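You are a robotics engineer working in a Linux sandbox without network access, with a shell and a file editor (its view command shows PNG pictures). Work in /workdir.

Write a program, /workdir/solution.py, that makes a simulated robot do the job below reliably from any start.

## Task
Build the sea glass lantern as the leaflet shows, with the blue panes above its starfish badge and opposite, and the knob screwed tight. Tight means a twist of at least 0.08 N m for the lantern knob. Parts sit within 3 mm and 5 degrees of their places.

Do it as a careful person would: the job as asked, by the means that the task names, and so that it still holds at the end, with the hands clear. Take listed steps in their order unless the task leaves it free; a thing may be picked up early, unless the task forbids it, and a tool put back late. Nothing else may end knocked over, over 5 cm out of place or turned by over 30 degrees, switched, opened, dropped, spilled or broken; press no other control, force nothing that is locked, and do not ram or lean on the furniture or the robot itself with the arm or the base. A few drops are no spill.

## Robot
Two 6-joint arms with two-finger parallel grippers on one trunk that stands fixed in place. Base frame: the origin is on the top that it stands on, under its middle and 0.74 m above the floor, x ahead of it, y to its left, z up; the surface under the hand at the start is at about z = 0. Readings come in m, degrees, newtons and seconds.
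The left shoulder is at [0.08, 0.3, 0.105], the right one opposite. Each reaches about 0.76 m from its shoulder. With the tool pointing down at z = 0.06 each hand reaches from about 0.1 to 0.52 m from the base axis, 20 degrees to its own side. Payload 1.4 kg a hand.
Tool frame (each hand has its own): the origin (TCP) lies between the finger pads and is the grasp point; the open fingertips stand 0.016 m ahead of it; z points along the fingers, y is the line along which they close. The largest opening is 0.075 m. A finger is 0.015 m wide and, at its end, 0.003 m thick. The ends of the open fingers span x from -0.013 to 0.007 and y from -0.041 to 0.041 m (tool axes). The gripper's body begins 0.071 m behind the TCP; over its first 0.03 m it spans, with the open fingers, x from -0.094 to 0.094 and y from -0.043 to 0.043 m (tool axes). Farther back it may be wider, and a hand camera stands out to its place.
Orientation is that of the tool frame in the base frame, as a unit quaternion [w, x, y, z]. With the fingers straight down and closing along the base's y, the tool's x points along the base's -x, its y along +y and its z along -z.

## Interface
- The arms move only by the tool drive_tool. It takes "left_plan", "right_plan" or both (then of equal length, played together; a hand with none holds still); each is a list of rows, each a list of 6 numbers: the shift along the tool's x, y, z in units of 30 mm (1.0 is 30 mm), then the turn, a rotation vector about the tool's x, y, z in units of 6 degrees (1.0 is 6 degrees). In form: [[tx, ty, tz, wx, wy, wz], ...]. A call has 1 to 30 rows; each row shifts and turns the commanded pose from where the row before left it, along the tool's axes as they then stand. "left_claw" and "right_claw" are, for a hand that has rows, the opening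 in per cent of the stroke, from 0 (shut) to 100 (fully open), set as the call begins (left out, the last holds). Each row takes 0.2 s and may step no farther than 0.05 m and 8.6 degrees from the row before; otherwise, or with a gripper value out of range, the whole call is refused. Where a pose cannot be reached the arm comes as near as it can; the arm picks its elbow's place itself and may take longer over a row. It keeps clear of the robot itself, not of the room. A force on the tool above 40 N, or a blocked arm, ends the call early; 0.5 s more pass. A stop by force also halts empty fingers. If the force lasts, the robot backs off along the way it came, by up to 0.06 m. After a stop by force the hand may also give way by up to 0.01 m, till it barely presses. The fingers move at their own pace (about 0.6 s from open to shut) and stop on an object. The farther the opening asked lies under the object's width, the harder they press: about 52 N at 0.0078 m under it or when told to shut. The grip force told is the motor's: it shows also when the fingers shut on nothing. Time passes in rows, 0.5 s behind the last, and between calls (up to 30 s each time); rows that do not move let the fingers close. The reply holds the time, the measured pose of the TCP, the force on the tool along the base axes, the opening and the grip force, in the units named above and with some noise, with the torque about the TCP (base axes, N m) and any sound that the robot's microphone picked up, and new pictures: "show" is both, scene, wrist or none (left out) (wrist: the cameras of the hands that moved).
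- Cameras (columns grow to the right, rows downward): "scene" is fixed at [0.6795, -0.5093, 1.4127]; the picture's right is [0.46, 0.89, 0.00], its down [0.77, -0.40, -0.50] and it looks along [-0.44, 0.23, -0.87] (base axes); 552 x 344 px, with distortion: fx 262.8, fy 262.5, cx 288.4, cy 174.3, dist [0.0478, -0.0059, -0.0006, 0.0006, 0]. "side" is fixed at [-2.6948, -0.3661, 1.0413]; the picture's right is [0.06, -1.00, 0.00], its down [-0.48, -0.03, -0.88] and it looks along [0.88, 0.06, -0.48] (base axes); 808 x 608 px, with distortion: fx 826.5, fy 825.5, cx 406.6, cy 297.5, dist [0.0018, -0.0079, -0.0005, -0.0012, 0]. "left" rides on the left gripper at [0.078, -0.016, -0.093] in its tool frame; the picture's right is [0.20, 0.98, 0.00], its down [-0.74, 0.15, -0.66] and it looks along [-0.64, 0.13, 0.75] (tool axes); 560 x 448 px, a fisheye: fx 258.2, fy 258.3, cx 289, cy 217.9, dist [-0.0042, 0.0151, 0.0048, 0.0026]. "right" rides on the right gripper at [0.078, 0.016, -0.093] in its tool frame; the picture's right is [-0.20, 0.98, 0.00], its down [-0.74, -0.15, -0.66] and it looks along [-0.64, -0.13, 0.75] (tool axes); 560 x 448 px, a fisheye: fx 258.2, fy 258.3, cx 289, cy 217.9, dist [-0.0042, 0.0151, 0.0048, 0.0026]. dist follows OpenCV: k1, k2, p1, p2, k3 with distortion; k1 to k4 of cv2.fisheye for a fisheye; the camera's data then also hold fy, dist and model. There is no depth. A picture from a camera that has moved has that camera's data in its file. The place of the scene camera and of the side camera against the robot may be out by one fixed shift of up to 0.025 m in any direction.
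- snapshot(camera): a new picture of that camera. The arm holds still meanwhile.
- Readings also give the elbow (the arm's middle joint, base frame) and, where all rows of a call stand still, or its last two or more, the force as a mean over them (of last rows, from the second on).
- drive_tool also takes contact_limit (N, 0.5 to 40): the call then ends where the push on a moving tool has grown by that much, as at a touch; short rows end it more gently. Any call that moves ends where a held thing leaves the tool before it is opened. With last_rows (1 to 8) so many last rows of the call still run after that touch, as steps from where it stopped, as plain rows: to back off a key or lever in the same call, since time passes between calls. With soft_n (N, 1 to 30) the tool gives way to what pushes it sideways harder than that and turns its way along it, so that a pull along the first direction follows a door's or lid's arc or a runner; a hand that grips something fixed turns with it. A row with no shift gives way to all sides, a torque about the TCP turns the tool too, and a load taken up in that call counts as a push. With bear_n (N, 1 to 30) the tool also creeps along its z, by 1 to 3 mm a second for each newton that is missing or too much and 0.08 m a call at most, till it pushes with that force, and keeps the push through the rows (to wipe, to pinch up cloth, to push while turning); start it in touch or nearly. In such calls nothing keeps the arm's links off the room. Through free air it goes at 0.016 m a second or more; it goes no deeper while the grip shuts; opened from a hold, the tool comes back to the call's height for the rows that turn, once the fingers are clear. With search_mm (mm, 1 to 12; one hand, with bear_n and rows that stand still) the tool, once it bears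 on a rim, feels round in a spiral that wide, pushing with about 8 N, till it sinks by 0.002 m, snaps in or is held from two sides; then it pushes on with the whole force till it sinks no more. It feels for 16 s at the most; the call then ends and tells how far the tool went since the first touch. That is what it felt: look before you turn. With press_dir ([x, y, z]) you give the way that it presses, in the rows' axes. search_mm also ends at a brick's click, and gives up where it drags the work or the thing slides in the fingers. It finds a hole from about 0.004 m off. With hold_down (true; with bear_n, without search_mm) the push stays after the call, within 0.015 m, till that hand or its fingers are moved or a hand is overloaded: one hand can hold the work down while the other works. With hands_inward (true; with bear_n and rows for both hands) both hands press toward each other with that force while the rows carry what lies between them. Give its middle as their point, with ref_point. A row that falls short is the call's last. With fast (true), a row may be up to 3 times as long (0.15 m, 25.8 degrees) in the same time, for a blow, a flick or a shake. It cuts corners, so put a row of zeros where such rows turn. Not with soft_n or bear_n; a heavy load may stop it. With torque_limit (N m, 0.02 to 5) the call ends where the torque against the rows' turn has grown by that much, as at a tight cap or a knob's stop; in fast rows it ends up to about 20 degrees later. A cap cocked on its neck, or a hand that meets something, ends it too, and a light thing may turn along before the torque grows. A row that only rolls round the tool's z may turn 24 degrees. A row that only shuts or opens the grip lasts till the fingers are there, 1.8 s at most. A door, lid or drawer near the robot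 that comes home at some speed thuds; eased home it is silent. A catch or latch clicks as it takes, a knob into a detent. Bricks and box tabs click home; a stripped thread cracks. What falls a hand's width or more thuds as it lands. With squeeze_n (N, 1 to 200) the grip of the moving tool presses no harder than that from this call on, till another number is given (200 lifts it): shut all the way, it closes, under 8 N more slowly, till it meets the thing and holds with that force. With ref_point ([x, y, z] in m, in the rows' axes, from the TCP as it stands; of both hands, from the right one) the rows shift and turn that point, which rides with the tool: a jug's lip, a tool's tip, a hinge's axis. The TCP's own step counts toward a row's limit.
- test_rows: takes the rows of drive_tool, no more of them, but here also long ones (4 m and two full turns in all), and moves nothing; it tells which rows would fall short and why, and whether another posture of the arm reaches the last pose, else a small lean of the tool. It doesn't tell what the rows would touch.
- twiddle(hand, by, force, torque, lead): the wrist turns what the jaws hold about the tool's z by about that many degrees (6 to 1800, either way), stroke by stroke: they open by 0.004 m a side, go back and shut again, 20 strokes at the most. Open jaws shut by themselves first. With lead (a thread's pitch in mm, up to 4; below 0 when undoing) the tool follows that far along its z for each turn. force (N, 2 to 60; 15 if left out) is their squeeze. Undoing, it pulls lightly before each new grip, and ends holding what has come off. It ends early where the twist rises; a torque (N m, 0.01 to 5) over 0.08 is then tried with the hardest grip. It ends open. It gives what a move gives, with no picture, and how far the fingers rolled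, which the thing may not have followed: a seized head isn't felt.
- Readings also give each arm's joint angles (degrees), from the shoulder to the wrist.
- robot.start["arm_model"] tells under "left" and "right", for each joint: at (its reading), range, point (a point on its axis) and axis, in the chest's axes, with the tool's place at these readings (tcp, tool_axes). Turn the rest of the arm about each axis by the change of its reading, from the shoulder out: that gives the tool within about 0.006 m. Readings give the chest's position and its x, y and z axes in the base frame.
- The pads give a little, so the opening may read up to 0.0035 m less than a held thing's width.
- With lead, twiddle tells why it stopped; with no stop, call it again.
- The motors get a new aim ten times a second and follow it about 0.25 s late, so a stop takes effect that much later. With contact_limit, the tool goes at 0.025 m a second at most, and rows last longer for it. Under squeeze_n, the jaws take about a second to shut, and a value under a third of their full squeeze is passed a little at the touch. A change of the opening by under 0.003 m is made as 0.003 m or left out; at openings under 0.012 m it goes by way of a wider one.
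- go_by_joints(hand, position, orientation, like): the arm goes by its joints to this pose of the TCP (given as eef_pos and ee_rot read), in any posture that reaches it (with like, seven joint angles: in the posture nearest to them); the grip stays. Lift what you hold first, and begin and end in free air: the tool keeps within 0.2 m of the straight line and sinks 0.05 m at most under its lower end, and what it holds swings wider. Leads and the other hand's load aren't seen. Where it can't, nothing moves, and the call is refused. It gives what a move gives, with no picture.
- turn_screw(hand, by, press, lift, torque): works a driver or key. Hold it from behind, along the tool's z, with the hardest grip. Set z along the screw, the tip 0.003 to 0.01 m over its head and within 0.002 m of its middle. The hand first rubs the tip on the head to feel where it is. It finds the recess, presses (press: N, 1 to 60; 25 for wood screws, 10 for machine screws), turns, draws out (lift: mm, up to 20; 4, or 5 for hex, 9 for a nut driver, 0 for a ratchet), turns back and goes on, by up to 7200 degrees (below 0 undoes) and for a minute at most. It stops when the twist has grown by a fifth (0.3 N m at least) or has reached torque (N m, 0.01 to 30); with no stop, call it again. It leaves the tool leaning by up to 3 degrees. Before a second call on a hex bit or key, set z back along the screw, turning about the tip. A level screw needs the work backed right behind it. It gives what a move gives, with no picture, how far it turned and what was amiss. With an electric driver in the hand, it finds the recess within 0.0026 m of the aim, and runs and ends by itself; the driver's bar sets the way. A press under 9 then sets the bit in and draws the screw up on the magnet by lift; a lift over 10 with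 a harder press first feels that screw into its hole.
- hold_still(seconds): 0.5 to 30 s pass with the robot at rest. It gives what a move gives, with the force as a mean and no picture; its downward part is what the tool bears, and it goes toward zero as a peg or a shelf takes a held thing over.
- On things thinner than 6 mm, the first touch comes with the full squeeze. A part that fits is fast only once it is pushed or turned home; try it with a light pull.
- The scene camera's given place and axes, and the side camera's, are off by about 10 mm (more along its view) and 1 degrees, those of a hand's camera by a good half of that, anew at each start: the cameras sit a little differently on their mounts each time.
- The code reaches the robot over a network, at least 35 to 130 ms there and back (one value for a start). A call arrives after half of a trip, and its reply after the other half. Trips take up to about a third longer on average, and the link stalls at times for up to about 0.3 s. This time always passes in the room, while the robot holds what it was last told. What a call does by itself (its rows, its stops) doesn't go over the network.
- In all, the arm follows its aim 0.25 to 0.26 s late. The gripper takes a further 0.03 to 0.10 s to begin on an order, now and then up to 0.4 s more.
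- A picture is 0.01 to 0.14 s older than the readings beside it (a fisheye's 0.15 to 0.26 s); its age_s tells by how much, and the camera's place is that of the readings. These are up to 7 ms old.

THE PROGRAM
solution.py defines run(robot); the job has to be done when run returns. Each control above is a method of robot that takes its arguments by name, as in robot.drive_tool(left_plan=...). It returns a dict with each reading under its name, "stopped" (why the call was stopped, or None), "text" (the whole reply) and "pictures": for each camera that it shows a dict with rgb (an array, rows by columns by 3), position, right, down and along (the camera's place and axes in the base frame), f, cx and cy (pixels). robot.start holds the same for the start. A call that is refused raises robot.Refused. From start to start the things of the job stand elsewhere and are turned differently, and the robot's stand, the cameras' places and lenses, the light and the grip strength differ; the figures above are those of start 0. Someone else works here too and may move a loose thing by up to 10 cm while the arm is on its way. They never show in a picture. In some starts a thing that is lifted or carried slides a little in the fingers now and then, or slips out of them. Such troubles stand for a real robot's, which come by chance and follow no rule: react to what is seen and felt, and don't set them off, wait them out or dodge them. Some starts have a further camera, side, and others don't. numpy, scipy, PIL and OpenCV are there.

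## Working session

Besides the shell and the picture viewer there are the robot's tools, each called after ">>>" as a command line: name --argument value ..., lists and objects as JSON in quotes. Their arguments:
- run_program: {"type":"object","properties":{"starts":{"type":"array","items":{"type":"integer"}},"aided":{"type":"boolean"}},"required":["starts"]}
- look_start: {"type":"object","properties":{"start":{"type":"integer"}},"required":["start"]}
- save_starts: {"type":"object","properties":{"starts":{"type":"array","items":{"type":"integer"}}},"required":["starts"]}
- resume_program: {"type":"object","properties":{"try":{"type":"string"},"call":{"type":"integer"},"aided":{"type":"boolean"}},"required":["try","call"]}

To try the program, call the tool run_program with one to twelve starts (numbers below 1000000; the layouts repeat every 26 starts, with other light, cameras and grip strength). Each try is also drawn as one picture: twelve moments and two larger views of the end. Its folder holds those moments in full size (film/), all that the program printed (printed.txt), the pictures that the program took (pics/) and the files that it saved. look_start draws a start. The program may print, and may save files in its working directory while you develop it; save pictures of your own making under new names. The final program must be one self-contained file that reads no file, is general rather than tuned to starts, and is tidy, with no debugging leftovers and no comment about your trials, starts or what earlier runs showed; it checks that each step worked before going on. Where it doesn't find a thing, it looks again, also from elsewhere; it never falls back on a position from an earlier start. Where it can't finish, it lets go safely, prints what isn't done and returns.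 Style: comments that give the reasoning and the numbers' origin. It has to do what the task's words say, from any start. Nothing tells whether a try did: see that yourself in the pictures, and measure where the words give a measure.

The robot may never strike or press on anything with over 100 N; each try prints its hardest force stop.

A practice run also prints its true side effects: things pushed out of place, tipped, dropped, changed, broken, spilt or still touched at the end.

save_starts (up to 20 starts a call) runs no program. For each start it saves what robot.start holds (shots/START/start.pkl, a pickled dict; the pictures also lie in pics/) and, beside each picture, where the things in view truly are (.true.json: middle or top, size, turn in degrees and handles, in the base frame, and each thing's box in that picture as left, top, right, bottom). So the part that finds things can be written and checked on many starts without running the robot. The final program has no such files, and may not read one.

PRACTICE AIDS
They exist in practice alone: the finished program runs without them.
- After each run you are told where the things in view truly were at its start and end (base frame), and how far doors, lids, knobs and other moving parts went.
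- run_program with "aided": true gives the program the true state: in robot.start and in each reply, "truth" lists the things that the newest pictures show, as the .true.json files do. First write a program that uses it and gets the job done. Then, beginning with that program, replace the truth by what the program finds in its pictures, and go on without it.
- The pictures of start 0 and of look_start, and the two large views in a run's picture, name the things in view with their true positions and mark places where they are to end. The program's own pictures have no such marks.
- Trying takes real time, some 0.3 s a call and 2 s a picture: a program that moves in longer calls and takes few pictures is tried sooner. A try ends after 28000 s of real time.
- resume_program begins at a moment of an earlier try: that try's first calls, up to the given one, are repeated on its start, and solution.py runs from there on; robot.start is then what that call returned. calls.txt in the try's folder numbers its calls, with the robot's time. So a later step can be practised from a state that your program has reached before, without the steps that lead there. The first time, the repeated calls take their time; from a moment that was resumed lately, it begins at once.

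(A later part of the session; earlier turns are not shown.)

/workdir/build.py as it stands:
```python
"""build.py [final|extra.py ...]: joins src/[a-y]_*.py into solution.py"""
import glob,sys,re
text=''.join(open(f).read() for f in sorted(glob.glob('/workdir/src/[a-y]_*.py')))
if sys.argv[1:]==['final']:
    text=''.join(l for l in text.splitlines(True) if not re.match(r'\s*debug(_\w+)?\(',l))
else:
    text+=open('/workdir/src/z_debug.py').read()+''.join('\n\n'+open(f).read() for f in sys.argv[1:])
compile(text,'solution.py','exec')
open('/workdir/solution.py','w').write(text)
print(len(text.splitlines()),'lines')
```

```bash
cd /workdir && cat src/i_world.py
```

```text
# ----------------------------------------------------------------------------------------------
# The world as the right hand's camera shows it. The fixed cameras are too far off to help: a
# pixel of theirs is 3 to 5 mm, and the fits have 0.2 mm of play.
# ----------------------------------------------------------------------------------------------

def camera_pose(data):
    axes = np.transpose([data["right"], data["down"], data["along"]])
    return pose(data["position"], Rotation.from_matrix(axes).as_matrix())


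def slack(thing, shift_mm, turn_deg):
    """The covariance of a shift, and of a turn about the thing's middle."""
    A = adjoint(shift(*thing.shape.middle))
    return A @ spread(shift_mm, turn_deg) @ A.T


def sliding(thing, shift_mm, turn_deg):
    """The same for a thing that stays flat on the table."""
    return slack(thing, np.array([shift_mm, shift_mm, 0]), np.array([0, 0, turn_deg]))


def in_pads(thing, shift_mm, turn_deg):
    """The covariance of a held thing's shift and turn, given in the hand's axes at the pads."""
    A = adjoint(inv(thing.local) @ shift(z=6 * MM))
    return A @ spread(shift_mm, turn_deg) @ A.T


class Shot:
    """A picture, with the joint angles and the hand's shape that go with it."""

    def __init__(self, picture, q, hand):
        self.picture, self.q, self.hand = picture, q, hand


class World:
    def __init__(self, start):
        self.belief = Belief()
        self.chain = Chain(start, "right")
        self.tool = Tool(self.belief, self.chain, self.chain.read(start))
        data = start["pictures"]["right"]
        mount = inv(reading_pose(start, "right")) @ camera_pose(data)
        self.camera = Thing(self.belief, "camera", None, self.tool, mount,
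                            spread(np.array([3.5, 5, 5]), 0.45))
        self.hand = Thing(self.belief, "hand", None, self.tool, cov=spread(0.1, 0.3))
        self.things = []
        self.floors = []                # (thing, half sizes, height) of tops that things stand on
        self.white = (1.03, 1.0, 0.92)  # warm room light, till the base's top tells better
        self.note(start)
        # The fingers show in every picture, and tell how the camera sits on its mount.
        self.track(self.hand, self.shot(start))

    def note(self, reply):
        self.tool.stand_at(self.chain.read(reply))
        self.hand.shape = hand_shape(round(reply["right_grip_width"] / MM, 1))

    def shot(self, reply):
        return Shot(Picture(reply["pictures"]["right"]), self.tool.q, self.hand.shape)

    def add(self, name, shape, *where):
        self.things.append(Thing(self.belief, name, shape, *where))
        return self.things[-1]

    def riders(self, thing):
        return [other for other in self.things
                if other.parent is thing or (other.parent and other.parent.parent is thing)]

    def whole(self, thing):
        """The shape of a thing together with all that rides on it."""
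        if not self.riders(thing):
            return thing.shape
        shape = Shape(period=360, rough=thing.shape.rough)
        for member in (thing, *self.riders(thing)):
            shape.include(member.shape, inv(thing.pose()) @ member.pose())
        return shape.finish()

    def carriers(self, thing):
        """The base or the board on which a thing rides, in a list that may be empty."""
        while thing is not None and thing.shape.loose:
            thing = thing.parent
        return [] if thing is None else [thing]

    def jostle(self, thing):
        """The base and the boards slide under a push of a few newtons on what they carry."""
        for carrier in self.carriers(thing):
            carrier.loosen(sliding(carrier, 0.8, 0.6))

    def lose(self, thing):
        """Takes a thing that has fallen off the map. The search for it starts on the table below."""
        thing.hand_over(None)
        thing.local = shift(z=20 * MM - apply(thing.pose(), thing.shape.middle)[2]) @ thing.local
        self.things.remove(thing)

    # Following things that are known.

    def standing(self, back, shot, but):
        """The shapes that may hide the things in `but`, with their poses in the camera's axes."""
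        hand = inv(self.camera.local) @ self.hand.local
        return [(shot.hand, hand)] * (self.hand not in but) + [
            (thing.shape, hand @ thing.local if thing.parent is self.hand else back @ thing.pose())
            for thing in self.things if thing not in but]

    def track(self, thing, shot, budged=None, whole=None):
        """Learns from the edges of the thing, or of the whole that it carries, in a picture. It is
        also tried that the thing has budged, by about this covariance or far more; that is
        believed only if it fits clearly better."""
        T, H = self.belief.relation(self.camera, thing)
        cov = H @ self.belief.cov @ H.T
        others = self.standing(inv(self.camera.pose()), shot, [thing] + self.riders(thing) * bool(whole))
        fit, leeway = Fit(shot.picture, whole or thing.shape, T, cov, others), 0
        if fit.seen < 8 or not thing.shape.loose and fit.lever() < 2:
            budged = None       # too little shows to tell
        for scale in () if budged is None else (1, 6):
            wide = Fit(shot.picture, thing.shape, T, cov + scale * budged, others)
            debug_wide(thing, fit, wide, scale)
            if wide.match > max(0.7, fit.match) and wide.score > 1.05 * fit.score + 4:
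                fit, leeway = wide, scale * budged
            if fit.match > 0.75:
                break
        thing.loosen(leeway)
        if fit.seen > 8 and fit.match > 0.55:
            fit.teach(self.belief, H)
        thing.fit = fit

    def observe(self, shot, doubted=()):
        """Follows all things, the best known first, as they pin down the camera for the rest.
        A held thing can only slide along the pads, and turn between them."""
        def doubt(thing):
            H = self.belief.relation(self.camera, thing)[1]
            return thing in last, np.trace((H @ self.belief.cov @ H.T)[3:, 3:]) * thing.shape.rough

        last = [member for thing in doubted for member in (thing, *self.riders(thing))]
        for thing in sorted(self.things, key=doubt):
            budged = None
            if thing.parent is self.hand:
                budged = in_pads(thing, (3, 0.1, 3), (0.2, 5, 0.2))
            elif thing in doubted:
                budged = slack(thing, 4, 5) if thing.shape.loose else sliding(thing, 4, 3)
            self.track(thing, shot, budged)

    def replay(self, things, shots, whole=None):
        """Follows these things through earlier pictures."""
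        now = self.tool.q
        for shot in shots:
            self.tool.stand_at(shot.q)
            for thing in things:
                self.track(thing, shot, whole=whole)
        self.tool.stand_at(now)

    # Finding things.

    def floor(self, points):
        """The height of the table, board or base under each point."""
        height = np.zeros(len(points))
        for thing, half, top in self.floors:
            inside = (np.abs(apply(inv(thing.pose()), points)[:, :2]) < half).all(1)
            height[inside] = top
        return height

    def view(self, shot, sought, lowest=BOARD):
        """Known things are masked out, but for the tops up to a height (mm)."""
        flat = [thing for thing, _, top in self.floors if top <= lowest * MM]
        tool = self.tool.pose_at(shot.q)
        covers = [(thing.shape, tool @ thing.local if thing.parent is self.hand else thing.pose())
                  for thing in self.things if thing not in sought + flat]
        return View(shot.picture, tool @ self.camera.local, self.white, covers + [(shot.hand, tool)])

    def leaning(self, shape, T, sought):
        """Whether a thing at this pose lies across a step or against another thing."""
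        corners = apply(T, shape.corners)
        around = np.vstack([corners + 3 * MM * np.array([x, y, 0]) for x, y in CORNERS])
        if not shape.loose:
            return False
        return np.ptp(self.floor(around)) > 0 or any(
            thing.shape.distance(apply(inv(thing.pose()), corners + (0, 0, 2 * MM))).min() < 0
            for thing in self.things if thing not in sought and thing.shape.loose)

    def doubt(self, shape, T, sought, shift_mm):
        """The covariance of a pose that a search has given."""
        A = adjoint(inv(T) @ shift(*apply(T, shape.middle)))
        turn = np.clip(0.25 / shape.radius, 2, 10)
        tilt = turn if self.leaning(shape, T, sought) else 2
        return A @ spread(shift_mm, np.array([tilt, tilt, turn])) @ A.T

    def seek(self, shape, shots, sought=(), near=None, guesses=(), least=0.55):
        """The pose at which the pictures show the shape, anywhere within the arm's reach or near
        a point, and the pictures in the order of how well they show it; None if they don't.
        `sought` are the known things that the shape stands for."""
        sought, step = list(sought), grid_step(shape)
        if near is None:
            x, y = np.meshgrid(np.arange(-0.1, 0.72, step), np.arange(-0.5, 0.6, step))
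        else:
            x, y = np.meshgrid(*[np.arange(-0.13, 0.13, step)] * 2)
        grid = np.stack([x, y, 0 * x], 2) + (self.chain.points[0] if near is None else near)
        grid[..., 2] = shape.loose * self.floor(grid.reshape(-1, 3)).reshape(x.shape)

        def aslant(poses):
            return [min(20, 0.7 / shape.radius) if self.leaning(shape, T, sought) else 1.5
                    for T in poses]

        # A part that was known may have fallen on the base, which looks much like some parts.
        searches = [(BOARD, least), (DECK, 0.75)][:2 if sought and shape.loose else 1]
        best, found = 0.7, None
        for lowest, needed in searches:
            views = [self.view(shot, sought, lowest) for shot in shots]
            for seed, score, guessed in search(views, shape, grid, aslant, guesses):
                cov = self.doubt(shape, seed, sought, 3 + shape.radius / (40 * MM))
                fits = [Fit(shot.picture, shape, view.back @ seed, cov,
                            self.standing(view.back, shot, sought))
                        for shot, view in zip(shots, views)]
                seen = np.array([fit.seen / np.linalg.norm(fit.pose[:3, 3]) for fit in fits])
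                shown = seen * [fit.match for fit in fits]
                match = shown.sum() / (seen.sum() + 1e-9)
                # Some 40 per cent of the edge points find a step by chance.
                surplus = sum(max(fit.score - 0.6 * fit.seen, 0) for fit in fits)
                # A guess may lie in front of known things, whose colours are masked out.
                if guessed and match > 0.7:
                    score = max(score, 0.3)
                worth = score * match ** 2 * surplus ** 0.5
                debug("  seed", seed[:3, 3].round(3), "tilt %.0f colour %.2f match %.2f worth %.2f" % (angle_between(seed[:3, 2], EZ), score, match, worth))
                if match > needed and worth > best:
                    best, found = worth, (seed, [shots[k] for k in np.argsort(-shown)])
        return found

    def settle(self, thing):
        """A thing that lies wholly on one top, nearly as it would rest there, does rest there."""
        T, shape = thing.pose(), thing.shape
        tilt = angle_between(T[:3, 2], EZ)
        rest = min(shape.tilts, key=lambda rest: abs(rest - tilt))
        if abs(tilt - rest) > 12 or self.leaning(shape, T, [thing]):
            return
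        middle = apply(T, shape.middle)
        turn = spin(rest - tilt, unit(np.cross(EZ, T[:3, 2])))
        level = shift(*middle) @ turn @ shift(*-middle) @ T
        level[2, 3] -= apply(level, shape.corners)[:, 2].min()
        level[2, 3] += self.floor(middle[None])[0] if shape.loose else 0
        if abs(level[2, 3] - T[2, 3]) < 8 * MM + 0.2 * shape.radius:
            A = adjoint(inv(level) @ shift(*apply(level, shape.middle)))
            if rest % 180:      # on its side it may still roll, and its shape is known less well
                cov = A @ spread(np.array([500, 500, 0.6]), np.array([2, 2, 200])) @ A.T \
                    + spread(0, np.array([0, 0, 200 * (shape.period == 0)]))
            else:
                cov = A @ spread(np.array([500, 500, 0.2]), np.array([0.1, 0.1, 200])) @ A.T
            thing.confine(None, level, cov)

    def place(self, thing, found):
        """Puts a thing where it was found, and refines that with the pictures that show it. The
        edges of a bare board are easily mistaken, so what it carries is first fitted with it."""
        T, shots = found
        if thing not in self.things:
            self.things.append(thing)
        thing.put(None, T, self.doubt(thing.shape, T, [thing], 4 + thing.shape.radius / (8 * MM)))
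        if not thing.shape.loose:
            self.settle(thing)
        self.replay([thing], shots, self.whole(thing))
        self.replay(self.riders(thing), shots)

    def samples(self, thing, points, normal, shots):
        """The pixels at points of one of the thing's faces, in the pictures that show that face,
        and how well they agree with each colour."""
        rgb, colours = [], []
        for shot in shots:
            view = self.view(shot, [thing])
            T = view.back @ thing.pose()
            X = apply(T, points)
            seen = -unit(X) @ T[:3, :3] @ normal > 0.2
            for shape, place in self.standing(view.back, shot, [thing]):
                seen &= ~shape.hides(inv(place)[:3, 3], apply(inv(place), X), 2 * MM)
            pixels = shot.picture.project(X[seen])
            pixels = pixels[shot.picture.at(shot.picture.valid, pixels) > 0]
            rgb.append(shot.picture.at(shot.picture.rgb, pixels))
            colours.append(shot.picture.at(view.colours, pixels))
        return np.vstack(rgb), dict(zip(COLOURS, np.vstack(colours).T))
```

```bash
cd /workdir && cat src/k_arm.py; cat src/z_debug.py
```

```text
# ----------------------------------------------------------------------------------------------
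# Driving the right arm.
# ----------------------------------------------------------------------------------------------

class Trouble(Exception):
    """A step did not go as it should."""


class Arm:
    """The joints are springs with dry friction. Rows go on from the pose last commanded, so that
    pose is kept track of, and each joint's command is led by what friction and weight take off."""
    STIFFNESS = np.array([300, 380, 380, 16, 20, 11]) * DEG        # N m per degree (measured)

    def __init__(self, robot, world, planner):
        self.robot, self.world, self.planner = robot, world, planner
        self.chain, self.tool = world.chain, world.tool
        self.aim = self.tool.q.copy()       # the joint angles of the commanded pose
        self.lead = np.zeros(6)             # the part of them that is meant for friction
        self.lag = np.array([0.03, 0.12, 0.04, 0.6, 0.6, 0.6])     # degrees that friction takes
        self.droop = np.zeros(6)            # and that weight adds; both are learnt on the way
        self.reply = robot.start
        self.held, self.grasp = None, 0.0   # the thing in the fingers, and their opening on it

    @property
    def opening(self):
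        return self.reply["right_grip_width"]

    @property
    def load(self):
        return self.held and (self.held.shape, self.held.local)

    def take(self, reply):
        self.reply = reply
        self.world.note(reply)

    def send(self, rows, **options):
        try:
            self.take(self.robot.drive_tool(right_plan=np.round(rows, 5).tolist(), **options))
        except self.robot.Refused as refusal:
            self.relax()
            raise Trouble(f"a move was refused ({refusal})") from None
        debug_call(self, rows, options)
        stopped = self.reply["stopped"]
        # Friction and a light push leave a large joint under 2 degrees off its aim.
        if not stopped and np.abs(self.tool.q - self.aim)[:3].max() > 3.5:
            stopped = "the arm fell short of its aim"
        if stopped:
            self.relax()
            self.take(self.robot.hold_still(seconds=1))     # fingers that lost their load shut
            debug_call(self, [], {"hold": 1})
        if self.held and self.opening < self.grasp / 2:
            thing, self.held = self.held, None
            self.world.lose(thing)
            raise Trouble(f"the {thing.name} slipped out of the fingers")
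        if stopped:
            raise Trouble(stopped)

    def anchor(self):
        """Rows are relative, so the pose commanded drifts off the one kept track of, by some 2 mm
        in 50 calls. An absolute order sets it anew."""
        T, like = self.chain.links(self.aim)[0], np.array(self.reply["right_joint angles"])
        like[self.chain.used] = self.aim
        x, y, z, w = Rotation.from_matrix(T[:3, :3]).as_quat()
        with suppress(self.robot.Refused):
            self.take(self.robot.go_by_joints(hand="right", position=T[:3, 3].tolist(),
                                              orientation=[w, x, y, z], like=like.tolist()))
            debug_call(self, [], {"sync": 1})

    def relax(self):
        """Commands the pose at which the arm stands, so that it presses on nothing."""
        self.aim, self.lead = self.tool.q.copy(), np.zeros(6)
        self.anchor()

    def run(self, aims, rest=0, **options):
        """Commands these joint angles, one for each row, and then stands for some rows."""
        poses = self.chain.links(np.vstack([self.aim, *aims]))[0]
        rows = [to_twist(inv(a) @ b) / np.repeat([30 * MM, 6 * DEG], 3)
                for a, b in zip(poses, poses[1:])] + [np.zeros(6)] * rest
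        for first in range(0, len(rows), 30):
            if len(aims):
                self.aim = aims[min(first + 30, len(aims)) - 1]
            last = first + 30 >= len(rows)
            self.send(rows[first:first + 30],
                      **{k: v for k, v in options.items() if last or k != "show"})

    def follow(self, route, pace=35 * MM, rest=1, touching=False, wait=0, **options):
        """Goes along straight lines in joint space, by this much for each row."""
        aims, at = [self.aim] * (1 + wait), self.tool.q
        for goal in route:
            move, at = goal - at, goal
            self.lead = np.where(np.abs(move) > 0.1, self.lag * np.sign(move),
                                 self.lead.clip(-0.6 * self.lag, 0.6 * self.lag))
            ends = aims[-1], goal + self.lead - self.droop
            way = self.chain.links(np.linspace(*ends, 9))[0]
            steps = np.array([to_twist(inv(a) @ b) for a, b in zip(way, way[1:])])
            count = 8 * max(np.linalg.norm(steps[:, :3], axis=1).max() / pace,
                            np.linalg.norm(steps[:, 3:], axis=1).max() / min(7.5 * DEG, pace / 0.2))
            aims += list(np.linspace(*ends, int(max(count, np.abs(move).max() / 10)) + 2)[1:])
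        self.run(aims[1:], rest, **options)
        if not touching:
            miss = (np.abs(move) > 0.5) * (self.tool.q - at).clip(-0.3, 0.3)
            debug_trail(self, move, pace)
            self.droop += 0.25 * miss
            self.lag[3:] = (self.lag - 0.08 * miss * np.sign(move))[3:].clip(0.2, 1)

    def straight(self, goals, step=10 * MM):
        """The joint angles along straight lines through poses of the tool."""
        start, poses = self.tool.pose(), []
        for goal in np.reshape(goals, (-1, 4, 4)):
            twist = to_twist(inv(start) @ goal)
            count = int(max(np.linalg.norm(twist[:3]) / step, np.linalg.norm(twist[3:]) / (4 * DEG)))
            poses += [blend(start, goal, (k + 1) / (count + 1)) for k in range(count + 1)]
            start = goal
        route = [self.tool.q]
        for T in poses:
            route.append(self.planner.nearest(T, route[-1]))
            miss = to_twist(inv(T) @ self.tool.pose_at(route[-1]))
            if np.linalg.norm(miss[:3]) > 2 * MM or np.linalg.norm(miss[3:]) > 6 * DEG:
                raise Trouble("the arm cannot go straight there")
        return route[1:]

    def slide(self, goals, pace=12 * MM, **options):
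        self.follow(self.straight(goals, pace), 1.2 * pace, **options)

    def nudge(self, point, step, rest=3, **options):
        """Shifts a point that rides on the tool with the three large joints alone, which follow
        to 0.5 mm, while friction holds the wrist."""
        q = self.tool.q
        move = np.linalg.solve(self.planner.lever(q, apply(inv(self.tool.pose()), point))[1], step)
        lead = np.r_[np.where(np.abs(move) > 0.05, self.lag[:3] * np.sign(move), self.lead[:3]), 0, 0, 0]
        goal = np.r_[self.aim[:3] + move + (lead - self.lead)[:3], (q - self.droop)[3:]]
        self.lead = lead
        count = int(np.linalg.norm(step) / (2 * MM)) + 1
        self.run(np.linspace(self.aim, goal, count + 1)[1:], rest, **options)

    def strain(self, q, force):
        """By how many degrees the joints give way when the tool pushes with a force."""
        J = self.chain.jacobian(q + self.tool.bend(q), self.tool.mount)[1]
        return J[:3].T @ force / DEG / self.STIFFNESS

    def travel(self, goal, opening=None, **options):
        """Goes to joint angles by a free way; empty fingers take the opening on the way."""
        self.anchor()
        wide = max(self.opening, opening or 0)
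        for margin in (20 * MM, 10 * MM):
            route = self.planner.path(self.tool.q, goal, wide, self.load, margin)
            if route is not None:
                break
        else:
            raise Trouble("no free way")
        if opening is not None:
            options["right_claw"] = self.claw(opening)
        self.follow(route, **options)

    def claw(self, opening):
        return float(np.clip(100 * opening / STROKE, 0, 100))

    def open(self, opening):
        self.held = None
        self.run([], 2, right_claw=self.claw(opening))

    def shut(self, squeeze):
        self.run([], 6, right_claw=0, squeeze_n=squeeze)

    def look(self, *doubted):
        """Learns from the picture of the last call, or from a new one."""
        if "right" not in (self.reply.get("pictures") or {}):
            self.run([], 2, show="wrist")
        shot = self.world.shot(self.reply)
        self.world.observe(shot, doubted)
        debug_look(self, shot)
        return shot


import time as _time
np.set_printoptions(precision=2, suppress=True, linewidth=200)
_log = open("log.txt", "a")
_count = [0, 0]


def debug(*a):
    print(*a, file=_log, flush=True)


def debug_call(arm, rows, options):
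    r = arm.reply
    _count[0] += 1
    print(_count[0], r["time"], *arm.tool.q.round(3), *arm.aim.round(3), *r.get("right_mean force", r["right_ft_force"]), *r["right_torque"], file=open("state.txt", "a"))
    text = [l for l in r["text"].split("\n") if l and not l.startswith(("left_", "right_", "chest", "time", "right joints", "left joints", "stops so"))]
    debug("  #%d t%.0f rows %d" % (_count[0], r["time"], len(rows)), " ".join("%s=%s" % (k[:7], v if not isinstance(v, float) else round(v, 1)) for k, v in options.items() if k not in ("show", "press_dir")),
          "F", np.array(r.get("right_mean force", r["right_ft_force"])).round(0), "w %.1f/%.0f" % (r["right_grip_width"] * 1e3, r["right_gripper_force"]), "dq", (arm.tool.q - arm.aim).round(1), " | ".join(dict.fromkeys(text))[:130])


def debug_look(arm, shot):
    _count[1] += 1
    im = cv2.resize(shot.picture.rgb[..., ::-1].astype("u1"), None, fx=2, fy=2, interpolation=cv2.INTER_CUBIC)
    line = ""
    for t in arm.world.things:
        f = t.fit
        if f.seen > 8:
            line += " %s %.2f" % (t.name.split()[-1][:5], f.match) + ("(%.1f)" % (np.linalg.norm(f.step[:3]) * 1e3) if np.linalg.norm(f.step[:3]) > 0.001 else "")
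        if hasattr(f, "outline"):
            for p, m in zip(f.outline.pixels, f.misses):
                cv2.circle(im, tuple(((p + 0.5) * 32 - 8).astype(int)), 16, (0, 255, 0) if abs(m) < 1 else (0, 0, 255), -1, cv2.LINE_AA, 4)
    cv2.imwrite("L%03d.jpg" % _count[1], im)
    debug("   L%d" % _count[1], line)
    import pickle
    pickle.dump(dict(call=_count[0], q=shot.q, camera=arm.world.camera.pose(), mount=arm.world.camera.local, opening=arm.opening, truth=arm.reply.get("truth"),
                     data={k: (np.asarray(v, "u1") if k == "rgb" else v) for k, v in arm.reply["pictures"]["right"].items()},
                     things=[(t.name, t.pose()) for t in arm.world.things]), open("L%03d.pkl" % _count[1], "wb"))


def debug_trail(arm, move, pace):
    print(_count[0], pace, *move.round(2), *(arm.tool.q - arm.aim).round(3), *arm.tool.q.round(1), *(arm.lead - arm.droop).round(3), file=open("trail.txt", "a"))


def debug_save(job, name):
    import pickle
    class P(pickle.Pickler):
        def persistent_id(self, o):
            if o is job.arm.robot:
                return "robot"
            if isinstance(o, type) and globals().get(o.__name__) is o and o.__module__ == __name__:
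                return o.__name__
        def reducer_override(self, o):
            if not isinstance(o, type) and type(o).__module__ == __name__ and not isinstance(o, Exception):
                return object.__new__, (type(o),), o.__dict__
            return NotImplemented
    P(open("ck_%s.pkl" % name, "wb")).dump((job, _count))
    debug("CHECKPOINT", name, "call", _count[0])


def debug_load(robot, path):
    import pickle
    class U(pickle.Unpickler):
        def persistent_load(self, k):
            return robot if k == "robot" else globals()[k]
    job, _count[:] = U(open(path, "rb")).load()
    debug("RESUMED", path, "dq", job.world.chain.read(robot.start) - job.world.tool.q)
    return job


def debug_miss(tag, thing, seat):
    T, H = thing.belief.relation(seat.frame, thing)
    R = rotvec(T[:3, :3] @ seat.local[:3, :3].T) / DEG
    debug("ST", tag, (seat.miss(thing) / MM).round(1), R.round(1), "sd", (np.sqrt(np.diag(H @ thing.belief.cov @ H.T)) / MM)[:3].round(1))


def debug_wide(thing, fit, wide, scale):
    print(_count[1] + 1, thing.name.split()[-1], "held" if thing.parent is not None and thing.parent.name == "hand" else "free", scale, "seen %.0f match %.2f %.2f score %.1f %.1f" % (fit.seen, fit.match, wide.match, fit.score, wide.score),
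          (to_twist(inv(fit.pose) @ wide.pose) / np.repeat([MM, DEG], 3)).round(1), "TAKEN" * bool(wide.match > max(0.7, fit.match) and wide.score > 1.05 * fit.score + 4), file=open("wide.txt", "a"))
```

```bash
cd /workdir && python build.py && ls runs/030_start13 | head -30 && grep -n "=====\|TROUBLE\|DROP\|RESULT\|GAVE\|refind" runs/030_start13/log.txt | head -80
```

```text
2641 lines
L001.jpg
L001.pkl
L002.jpg
L002.pkl
L003.jpg
L003.pkl
L004.jpg
L004.pkl
L005.jpg
L005.pkl
L006.jpg
L006.pkl
L007.jpg
L007.pkl
L008.jpg
L008.pkl
L009.jpg
L009.pkl
L010.jpg
L010.pkl
L011.jpg
L011.pkl
L012.jpg
L012.pkl
L013.jpg
L013.pkl
L014.jpg
L014.pkl
L015.jpg
L015.pkl
72:===== candle holder
93:refind candle holder moved 2.8 tilt 0 at [0.248, -0.06, 0.022]
108:DROP candle holder row 9 of 11 at [0.375, -0.148, 0.066] call 25
113:TROUBLE the candle holder slipped out of the fingers
144:refind candle holder moved 24.4 tilt 0 at [0.414, -0.191, 0.043]
145:RESULT ok candle holder True
147:===== candle
168:refind candle moved 3.6 tilt 4 at [0.195, -0.101, 0.04]
209:RESULT ok candle False
212:===== post
263:RESULT ok post False
266:===== post
304:RESULT ok post False
307:===== post
322:DROP post row 11 of 12 at [0.427, -0.277, 0.054] call 109
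327:TROUBLE the post slipped out of the fingers
380:refind post moved 23.4 tilt 95 at [0.419, -0.26, 0.04]
435:refind post moved 0.6 tilt 89 at [0.258, -0.295, 0.009]
452:TROUBLE the post slipped out of the fingers
481:refind post moved 12.8 tilt 90 at [0.311, -0.272, 0.013]
533:refind post moved 0.8 tilt 88 at [0.26, -0.295, 0.01]
573:RESULT ok post True
575:===== post
591:DROP post row 3 of 18 at [0.543, -0.424, 0.084] call 212
596:TROUBLE the post slipped out of the fingers
627:refind post moved 21.8 tilt 90 at [0.487, -0.356, 0.017]
682:refind post moved 2.5 tilt 90 at [0.261, -0.295, 0.008]
719:RESULT ok post True
736:DROP blue pane row 18 of 30 at [0.283, -0.152, 0.211] call 270
793:refind blue pane moved 97.8 tilt 91 at [0.254, -0.199, 0.004]
812:DROP green pane row 9 of 18 at [0.318, -0.082, 0.149] call 296
951:refind green pane moved 59.1 tilt 24 at [0.315, -0.172, 0.044]
954:===== top frame
1077:TROUBLE the top frame does not go in
1197:TROUBLE the top frame does not go in
1243:refind top frame moved 0.2 tilt 0 at [0.291, -0.371, 0.005]
1404:TROUBLE the top frame does not go in
1550:TROUBLE the top frame does not go in
1557:TROUBLE no place to lay the top frame down
1558:RESULT FAILED top frame False top frame: no place to lay the top frame down 
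1560:===== roof
1561:TROUBLE the roof cannot be put in as it is held
1568:TROUBLE the roof cannot be put in as it is held
1575:TROUBLE no place to lay the roof down
1582:TROUBLE the roof cannot be put in as it is held
1589:TROUBLE no place to lay the roof down
1590:RESULT FAILED roof True roof: no place to lay the roof down 
1592:===== knob
1737:refind knob moved 132.1 tilt 24 at [0.396, -0.266, 0.013]
1738:TROUBLE the knob cannot be put in as it is held
1745:TROUBLE the knob cannot be put in as it is held
1752:TROUBLE no place to lay the knob down
1759:TROUBLE the knob cannot be put in as it is held
1766:TROUBLE no place to lay the knob down
1767:RESULT FAILED knob True knob: no place to lay the knob down 
```

```bash
cd /workdir && cat exp/x14.py; grep -n "=====\|TROUBLE\|DROP\|RESULT\|GAVE\|refind" runs/030_start8/log.txt | head -60
```

```text
# practice: parts are let go on purpose while carried, to try the recovery
TRIES = 5
_drop = {"armed": None}
_travel, _run, _take = Arm.travel, Arm.run, Arm.take
_truth = {}


def take(self, reply):
    _take(self, reply)
    truth = reply.get("truth")
    if truth:
        _truth["last"] = truth["things"] if isinstance(truth, dict) else truth


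def travel(self, goal, opening=None, **options):
    _drop["now"] = bool(self.held) and self.held is _drop["armed"]
    try:
        _travel(self, goal, opening, **options)
    finally:
        _drop["now"] = False


def run_rows(self, aims, rest=0, **options):
    if not _drop.get("now") or len(aims) < 4:
        return _run(self, aims, rest, **options)
    _drop["now"], _drop["armed"] = False, None
    k = _drop["random"].integers(1, len(aims))
    _run(self, aims[:k])
    thing, self.held = self.held, None
    debug("DROP", thing.name, "row", k, "of", len(aims), "at", thing.pose()[:3, 3].round(3).tolist(), "call", _count[0])
    _run(self, aims[k:k + 3], 0, right_claw=self.claw(self.opening + 6 * MM))
    self.relax()
    self.take(self.robot.hold_still(seconds=1))
    debug_call(self, [], {"hold": 1})
    self.world.lose(thing)
    debug_save(_drop["job"], "drop%d" % _count[0])
    raise Trouble(f"the {thing.name} slipped out of the fingers")


Arm.take, Arm.travel, Arm.run = take, travel, run_rows


def run(robot):
    job = _drop["job"] = Job(robot)
    random = _drop["random"] = np.random.default_rng(int(1e4 * abs(sum(robot.start["right_ft_force"]) + sum(robot.start["right_eef_pos"]))))
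    job.kit = Kit(job.world, job.arm)
    job.todo = job.steps()
    chosen = {0 + random.integers(2), 2 + random.integers(3), 5, 6, 8, 10 + random.integers(2), 12}
    for k in range(13):
        parts, handling, seat = job.todo[0]
        if k in (7, 9):
            job.todo.pop(0)
            continue
        thing = job.handiest(parts, handling, seat)
        _drop["armed"] = thing if k in chosen else None
        try:
            if handling is PANE:
                with suppress(Trouble):
                    job.bring(thing, handling, seat, 0)
                job.recover(thing, handling, seat, False)
                debug("LANDED", thing.name, thing.pose()[:3].round(3).tolist())
            else:
                job.fit(thing, handling, seat)
                debug("RESULT ok", thing.name, k in chosen)
        except Exception as trouble:
            debug("RESULT FAILED", thing.name, k in chosen, trouble, "" if isinstance(trouble, Trouble) else __import__("traceback").format_exc())
            if job.arm.held:
                with suppress(Trouble):
                    job.park(thing, handling)
            if k < 2:
                break
        parts.remove(thing)
        job.todo.pop(0)
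        debug_save(job, str(k + 1))
    debug("DONE")
71:===== candle holder
92:refind candle holder moved 4.8 tilt 3 at [0.186, -0.079, 0.021]
107:DROP candle holder row 7 of 11 at [0.3, -0.144, 0.128] call 25
112:TROUBLE the candle holder slipped out of the fingers
164:refind candle holder moved 78.2 tilt 62 at [0.295, -0.146, 0.026]
198:RESULT ok candle holder True
200:===== candle
238:refind candle moved 132.5 tilt 91 at [0.18, -0.02, 0.027]
239:TROUBLE the hand finds no way to take the candle to its place
270:refind candle moved 1.7 tilt 92 at [0.181, -0.021, 0.028]
271:TROUBLE the hand finds no way to take the candle to its place
300:refind candle moved 1.9 tilt 90 at [0.181, -0.02, 0.029]
301:TROUBLE the hand finds no way to take the candle to its place
332:refind candle moved 1.7 tilt 89 at [0.181, -0.021, 0.028]
333:TROUBLE the hand finds no way to take the candle to its place
364:refind candle moved 1.2 tilt 89 at [0.18, -0.022, 0.027]
365:TROUBLE the hand finds no way to take the candle to its place
366:RESULT FAILED candle False candle: the hand finds no way to take the candle to its place 
```

```bash
cd /workdir && for d in runs/02[2-9]_start*; do if [ -f $d/log.txt ]; then s=$(grep -c "slipped out" $d/log.txt); if [ $s -gt 0 ] && ! grep -q "^DROP" $d/log.txt; then echo "$d: $(grep 'TROUBLE.*slipped out' $d/log.txt | sed 's/TROUBLE the //; s/ slipped.*//' | tr '\n' ',') -> $(grep -o '^DONE\|^GAVE UP.*' $d/log.txt | head -1)"; fi; fi; done; echo; for r in 022 023 024 025 026 027 028 029; do echo "$r: n=$(ls -d runs/${r}_start* 2>/dev/null | wc -l) done=$(grep -l '^DONE' runs/${r}_start*/log.txt 2>/dev/null | wc -l) drop=$(grep -l '^DROP' runs/${r}_start*/log.txt 2>/dev/null | wc -l)"; done
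```

```text
runs/025_start143: top frame, -> DONE
runs/025_start155: top frame,top frame, -> DONE
runs/026_start139: post, -> 
runs/028_start20: candle holder,blue pane, -> GAVE UP blue pane: the hand finds no way to take the blue pane to its place 
runs/028_start21: roof, -> DONE
runs/029_start156: knob, -> GAVE UP knob: the hand finds no way to take the knob to its place 
runs/029_start157: candle holder,post, -> GAVE UP post: the post is not where it was 
runs/029_start169: top frame, -> DONE

022: n=1 done=0 drop=0
023: n=4 done=0 drop=0
024: n=10 done=5 drop=0
025: n=12 done=9 drop=0
026: n=12 done=0 drop=0
027: n=8 done=0 drop=0
028: n=10 done=8 drop=0
029: n=12 done=10 drop=0
```

```bash
cd /workdir && cat src/j_plan.py; cat t49.py
```

```text
# ----------------------------------------------------------------------------------------------
# Planning. The arm does not keep clear of the room by itself.
# ----------------------------------------------------------------------------------------------

def thin(points, cell):
    return points[np.unique(np.floor(points / cell), axis=0, return_index=True)[1]]


@lru_cache(None)
def hand_probe(opening):
    """Balls (x, y, z, radius) in the tool's axes that cover the hand; coarser far from the tips."""
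    shape = hand_shape(opening)
    points = np.vstack([shape.corners, shape.points, shape.skin[0]])
    zones = ((-20, 20, 5, 0), (-62.5, -20, 11, 2), (-200, -62.5, 20, 7))
    balls = []
    for low, high, cell, radius in zones:
        own = thin(points[(points[:, 2] >= low * MM) & (points[:, 2] < high * MM)], cell * MM)
        balls.append(np.c_[own, np.full(len(own), radius * MM)])
    # The camera is a cube of 36 mm on a bracket, and looks toward the fingers.
    cube = np.array(np.meshgrid(*[(-12, 0, 12)] * 3)).reshape(3, -1).T
    cube = apply(spin(11.5) @ spin(-41, EY), cube) + (86, 18, -102)
    camera = np.vstack([np.c_[cube, np.full(len(cube), 11)], (55, 10, -100, 22), (25, 5, -92, 20)])
    return np.vstack(balls + [camera * MM])


class Planner:
    def __init__(self, world, start):
        self.world, self.chain, self.tool = world, world.chain, world.tool
        # Room is left for corrections, and the elbow stays off its stretch (at 14 degrees).
        self.limits = self.chain.limits + (2.5, -2.5)
        self.limits[2, 0] = 24
        self.limits[4] = 15, 165
        # The mast between the arms has a round foot, and leans back.
        mast = Shape()
        mast.drum((53, 0), (53, 50), (35, 110))
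        mast.solid([(x - 0.27 * (z - 100), y, z) for x in (-25, 25) for y in (-25, 25) for z in (100, 700)])
        other = Shape()
        other.block((-115, 115), (-65, 65), (-260, 25))
        # The arm's own foot is a plate with the first motor on it, and the shoulder above that.
        foot = Shape()
        foot.solid([(40 * x, y * wide, z) for x, y in CORNERS for wide, z in ((100, 0), (100, 20), (40, 70))])
        foot.drum((55, 60), (55, 150))
        self.fixed = [(mast.finish(), shift(-0.015)), (other.finish(), reading_pose(start, "left")),
                      (foot.finish(), shift(*self.chain.points[0, :2]))]
        random = np.random.default_rng(0)
        self.resorts = self.solve(np.array([
            self.stance(*random.uniform((-60, 0.18, 0.17, 10, -30), (90, 0.42, 0.33, 60, 30)))
            for _ in range(300)]))
        self.resorts = self.resorts[0][self.resorts[1]]

    def stance(self, azimuth, reach, height, tilt, roll):
        """A tool pose about the arm's first axis, with the fingers leaning outward by tilt."""
        return shift(*self.chain.points[0, :2]) @ spin(azimuth) @ shift(reach, 0, height) \
            @ spin(180 - tilt, EY) @ spin(roll)

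    def solve(self, targets, guess=None, leeway=0.0):
        """The joint readings that put the true tool at each pose, and which poses it reaches."""
        if guess is None:
            guess = np.tile([0.0, 25, 80, 50, 90, 0], (len(targets), 1))
            away = apply(targets, (-0.044, 0, -0.17)) - self.chain.points[0]
            guess[:, 0] = np.arctan2(away[:, 1], away[:, 0]) / DEG
        q, reached = self.chain.solve(targets, guess, self.tool.mount, self.limits + (-8, 8))
        q = q - self.tool.bend(q - self.tool.bend(q))
        return q, reached & (self.spare(q) > -leeway)

    def nearest(self, target, q):
        """The joint readings near q for a pose; at a joint's limit the tool leans instead."""
        low, high = (self.limits + (-2, 2)).T
        weights = np.repeat([1, 0.02], 3)
        for _ in range(3):
            T, J = self.chain.jacobian(q + self.tool.bend(q), self.tool.mount)
            miss = np.r_[target[:3, 3] - T[:3, 3], rotvec(target[:3, :3] @ T[:3, :3].T)]
            q = q + lsq_linear(J * weights[:, None] / MM, miss * weights / MM, (low - q, high - q), "bvls").x
        return q

    def lever(self, q, spot):
        """Where a spot of the tool is, and how it moves for each degree of the three large joints."""
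        T, J = self.chain.jacobian(q + self.tool.bend(q), self.tool.mount)
        return apply(T, spot), J[:3, :3] + np.cross(J[3:, :3].T, T[:3, :3] @ spot).T

    def raised(self, q, spot, height):
        """The joint angles that lift a spot of the tool with the wrist left as it is, by a height
        or as far as the elbow allows."""
        goal = self.lever(q, spot)[0]
        for _ in range(8):
            goal = goal + height / 8 * EZ
            point, J = self.lever(q, spot)
            higher = q + np.r_[np.linalg.solve(J, goal - point), 0, 0, 0]
            if higher[2] < self.limits[2, 0] - 4:
                break
            q = higher
        return q

    def spare(self, q):
        """How far the joints are from their limits, in degrees."""
        return np.minimum(q - self.limits[:, 0], self.limits[:, 1] - q).min(-1)

    def obstacles(self, ignore=()):
        return self.fixed + [(thing.shape, thing.pose()) for thing in self.world.things
                             if thing.parent is not self.world.hand and thing not in ignore]

    def clearance(self, q, opening, obstacles, load=None):
        """For each row of q, how far the arm stays from the table and the obstacles, up to
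        30 mm. The load is a shape with its pose in the hand."""
        T, joints, _ = self.chain.links(q + self.tool.bend(q), self.tool.mount)
        balls = hand_probe(round(opening / MM))
        if load is not None:
            points = apply(load[1], load[0].cloud)
            balls = np.vstack([balls, np.c_[points, np.zeros(len(points))]])
        # The wrist's two motors and the forearm.
        links = [joints[:, 4]] + [joints[:, 3] + s * (joints[:, 2] - joints[:, 3])
                                  for s in np.linspace(0, 1, 6)]
        points = np.concatenate([apply(T, balls[:, :3]), np.stack(links, 1)], 1).astype(np.float32)
        radii = np.r_[balls[:, 3], [0.05] * len(links)].astype(np.float32)
        lows = points[..., 2] - radii
        room = np.minimum(lows.min(1), 30 * MM)
        # The hand may meet its own upper arm, which the robot keeps some 60 mm clear.
        own, upper = points[:, :len(balls)] - joints[:, None, 1], joints[:, 2] - joints[:, 1]
        share = np.clip(own @ upper[..., None] / (upper ** 2).sum(1)[:, None, None], 0, 1)
        apart = np.linalg.norm(own - share * upper[:, None], axis=2) - balls[:, 3]
        room = np.minimum(room, apart.min(1) - 60 * MM)
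        for shape, place in obstacles:
            corners = apply(place, shape.corners)
            rows, columns = np.nonzero(lows < corners[:, 2].max() + 30 * MM)
            own = apply(inv(place).astype(np.float32), points[rows, columns])
            box = np.maximum(shape.low - own, own - shape.high).max(1) - radii[columns]
            near = box < room[rows]
            if near.any():
                gap = np.maximum(shape.distance(own[near]) - radii[columns[near]], box[near])
                np.minimum.at(room, rows[near], gap)
        return room

    def vantages(self, thing, opening, load=None):
        """Two postures from which the camera has a thing's place in sight, from different sides.
        That place lies ahead of the hand, where the fingers hide nothing."""
        middle = apply(thing.pose(), thing.shape.middle)
        back = 70 * MM + thing.shape.radius
        poses = np.array([shift(*middle) @ spin(azimuth) @ spin(180 - tilt, EY) @ shift(-0.02, 0, -far)
                          for azimuth in range(0, 360, 20) for tilt in (0, 15, 30, 45, 60)
                          for far in (back, back + 0.05)])
        q, reached = self.solve(poses)
        q = q[reached]
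        q = q[self.clearance(q, opening, self.obstacles(), load) > 20 * MM]
        if not len(q):
            return []
        eyes = (self.tool.pose_at(q) @ self.world.camera.local)[:, :3, 3]
        points = apply(thing.pose(), thing.shape.cloud[::len(thing.shape.cloud) // 40 + 1])
        others = [(shape, inv(T)) for shape, T in self.obstacles([thing, *self.world.riders(thing)])]
        hidden = [np.any([shape.hides(apply(T, eye), apply(T, points), -2 * MM) for shape, T in others], 0)
                  for eye in eyes]
        rays = middle - eyes
        worth = (1.05 - np.mean(hidden, -1)) / np.linalg.norm(rays, axis=1) * (1 - unit(rays)[:, 2])
        first = worth.argmax()
        apart = np.linalg.norm(unit(rays) - unit(rays[first]), axis=1)
        return [q[first], q[(worth * np.minimum(apart, 0.6)).argmax()]]

    def line(self, a, b, degrees=2.0):
        return np.linspace(a, b, int(np.abs(b - a).max() / degrees) + 2)

    def path(self, start, goal, opening, load=None, margin=15 * MM):
        """Joint angles to go through, along straight lines in joint space; None if none is free.
        Near its ends a way needs only as much room as the ends have themselves."""
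        obstacles = self.obstacles()
        ends = np.array([start, goal])
        tips = self.tool.pose_at(ends)[:, :3, 3]
        at_ends = self.clearance(ends, opening, obstacles, load)

        def free(a, b):
            way = self.line(a, b)
            far = np.linalg.norm(self.tool.pose_at(way)[:, None, :3, 3] - tips, axis=2)
            need = np.minimum((at_ends - 0.5 * MM + 0.1 * far).min(1), margin)
            return all((self.clearance(way[part], opening, obstacles, load) >= need[part]).all()
                       for part in (slice(2, None, 4), slice(None)) if len(way[part]))

        if free(start, goal):
            return [goal]
        # Otherwise by way of poses above the ends, or of the resorts high over the table.
        above = np.array([shift(z=up) @ T @ spin(lean, EY) @ shift(z=-back)
                          for T in self.tool.pose_at(ends) for up in (0.02, 0.05, 0.09, 0.14)
                          for lean in (0, -15, -30) for back in (0, 0.04)])
        above, reached = self.solve(above)
        nodes = np.vstack([above[reached], self.resorts])
        nodes = nodes[self.clearance(nodes, opening, obstacles, load) > 0.6 * margin]
        nodes = np.vstack([ends, nodes])
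        weights = np.array([1, 1, 1, 0.7, 0.6, 0.4])
        lengths = np.linalg.norm((nodes[:, None] - nodes) * weights, axis=2) + 8
        lengths[0, 1] = lengths[1, 0] = 0
        passed = set()
        for _ in range(250):
            before = dijkstra(lengths, indices=0, return_predecessors=True)[1]
            if before[1] < 0:
                break
            route = [1]
            while route[0]:
                route.insert(0, before[route[0]])
            for a, b in zip(route, route[1:]):
                if (a, b) not in passed and not free(nodes[a], nodes[b]):
                    lengths[a, b] = lengths[b, a] = 0
                    break
                passed.add((a, b))
            else:
                return list(nodes[route[1:]])
        return None
"""offline choose on the checkpoints after failed drops"""
from dev import *
import dev
CASES=[(2,'post'),(5,'post'),(6,'post'),(12,'post'),(15,'post'),(17,'post'),(24,'post'),(5,'knob')]
def cases():
    out=[]
    for s,name in CASES:
        log=open(f'runs/030_start{s}/log.txt').read().split('\n')
        for i,l in enumerate(log):
            if l.startswith('RESULT FAILED '+name):
                n=int(log[i+1].split()[1]);out.append((s,name,n))
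    return out+[(156,'knob',12)]
def load_case(s,name,n):
    if s==156:
        job=ck('runs/029_start156/ck_12.pkl');t=job.kit.knob
        d=pickle.load(open('runs/029_start156/L147.pkl','rb'));t.put(None,dict(d['things'])['knob'],slack(t,1,1))
        return job,t,KNOB,job.todo[0][2]
    job=ck(f'runs/030_start{s}/ck_{n}.pkl');prev=ck(f'runs/030_start{s}/ck_{n-1 if n not in(9,11) else n-2}.pkl')
    seat=prev.todo[0][2]
    if name=='knob': t=job.kit.knob;seat=Seat(job.kit.roof,seat.local,2.5)
    else:
        cand=[t for t in job.world.things if t.name=='post' and t.parent is None]
        old=[t.pose()[:3,3] for t in prev.world.things if t.name=='post' and t.parent is None]
        cand=[t for t in cand if all(np.linalg.norm(t.pose()[:3,3]-o)>0.02 for o in old)]
        if not cand: return None
        t=cand[-1];seat=Seat(job.kit.base,seat.local,17.4)
    return job,t,{'post':POST,'knob':KNOB}[name],seat
if __name__=='__main__':
  for c in cases():
    r=load_case(*c)
    if not r: print(c,'lost');continue
    job,t,h,seat=r;P=job.planner;T=t.pose()
    hands=(T@turns_of(t.shape)[:,None]@h.grips).reshape(-1,4,4)
    ok=(hands[:,2,2]<-0.2)&(np.abs(hands[:,2,1])<0.45)
    q,re=P.solve(hands[ok],None,3);gap=P.clearance(q[re],h.open,P.obstacles([t])) if re.any() else np.zeros(1)
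    m=apply(T,t.shape.middle)
    t0=time.time()
    try: job.choose(t,h,seat,1);res='OK'
    except Trouble as e: res='no way'
    print(c,'at',m.round(3),'r %.2f'%np.linalg.norm((m-job.world.chain.points[0])[:2]),'axis',T[:3,2].round(2),'roll',T[2,:2].round(2),'n',ok.sum(),re.sum(),'gap %.1f'%(gap.max()/MM),res,'%.0fs'%(time.time()-t0))
```

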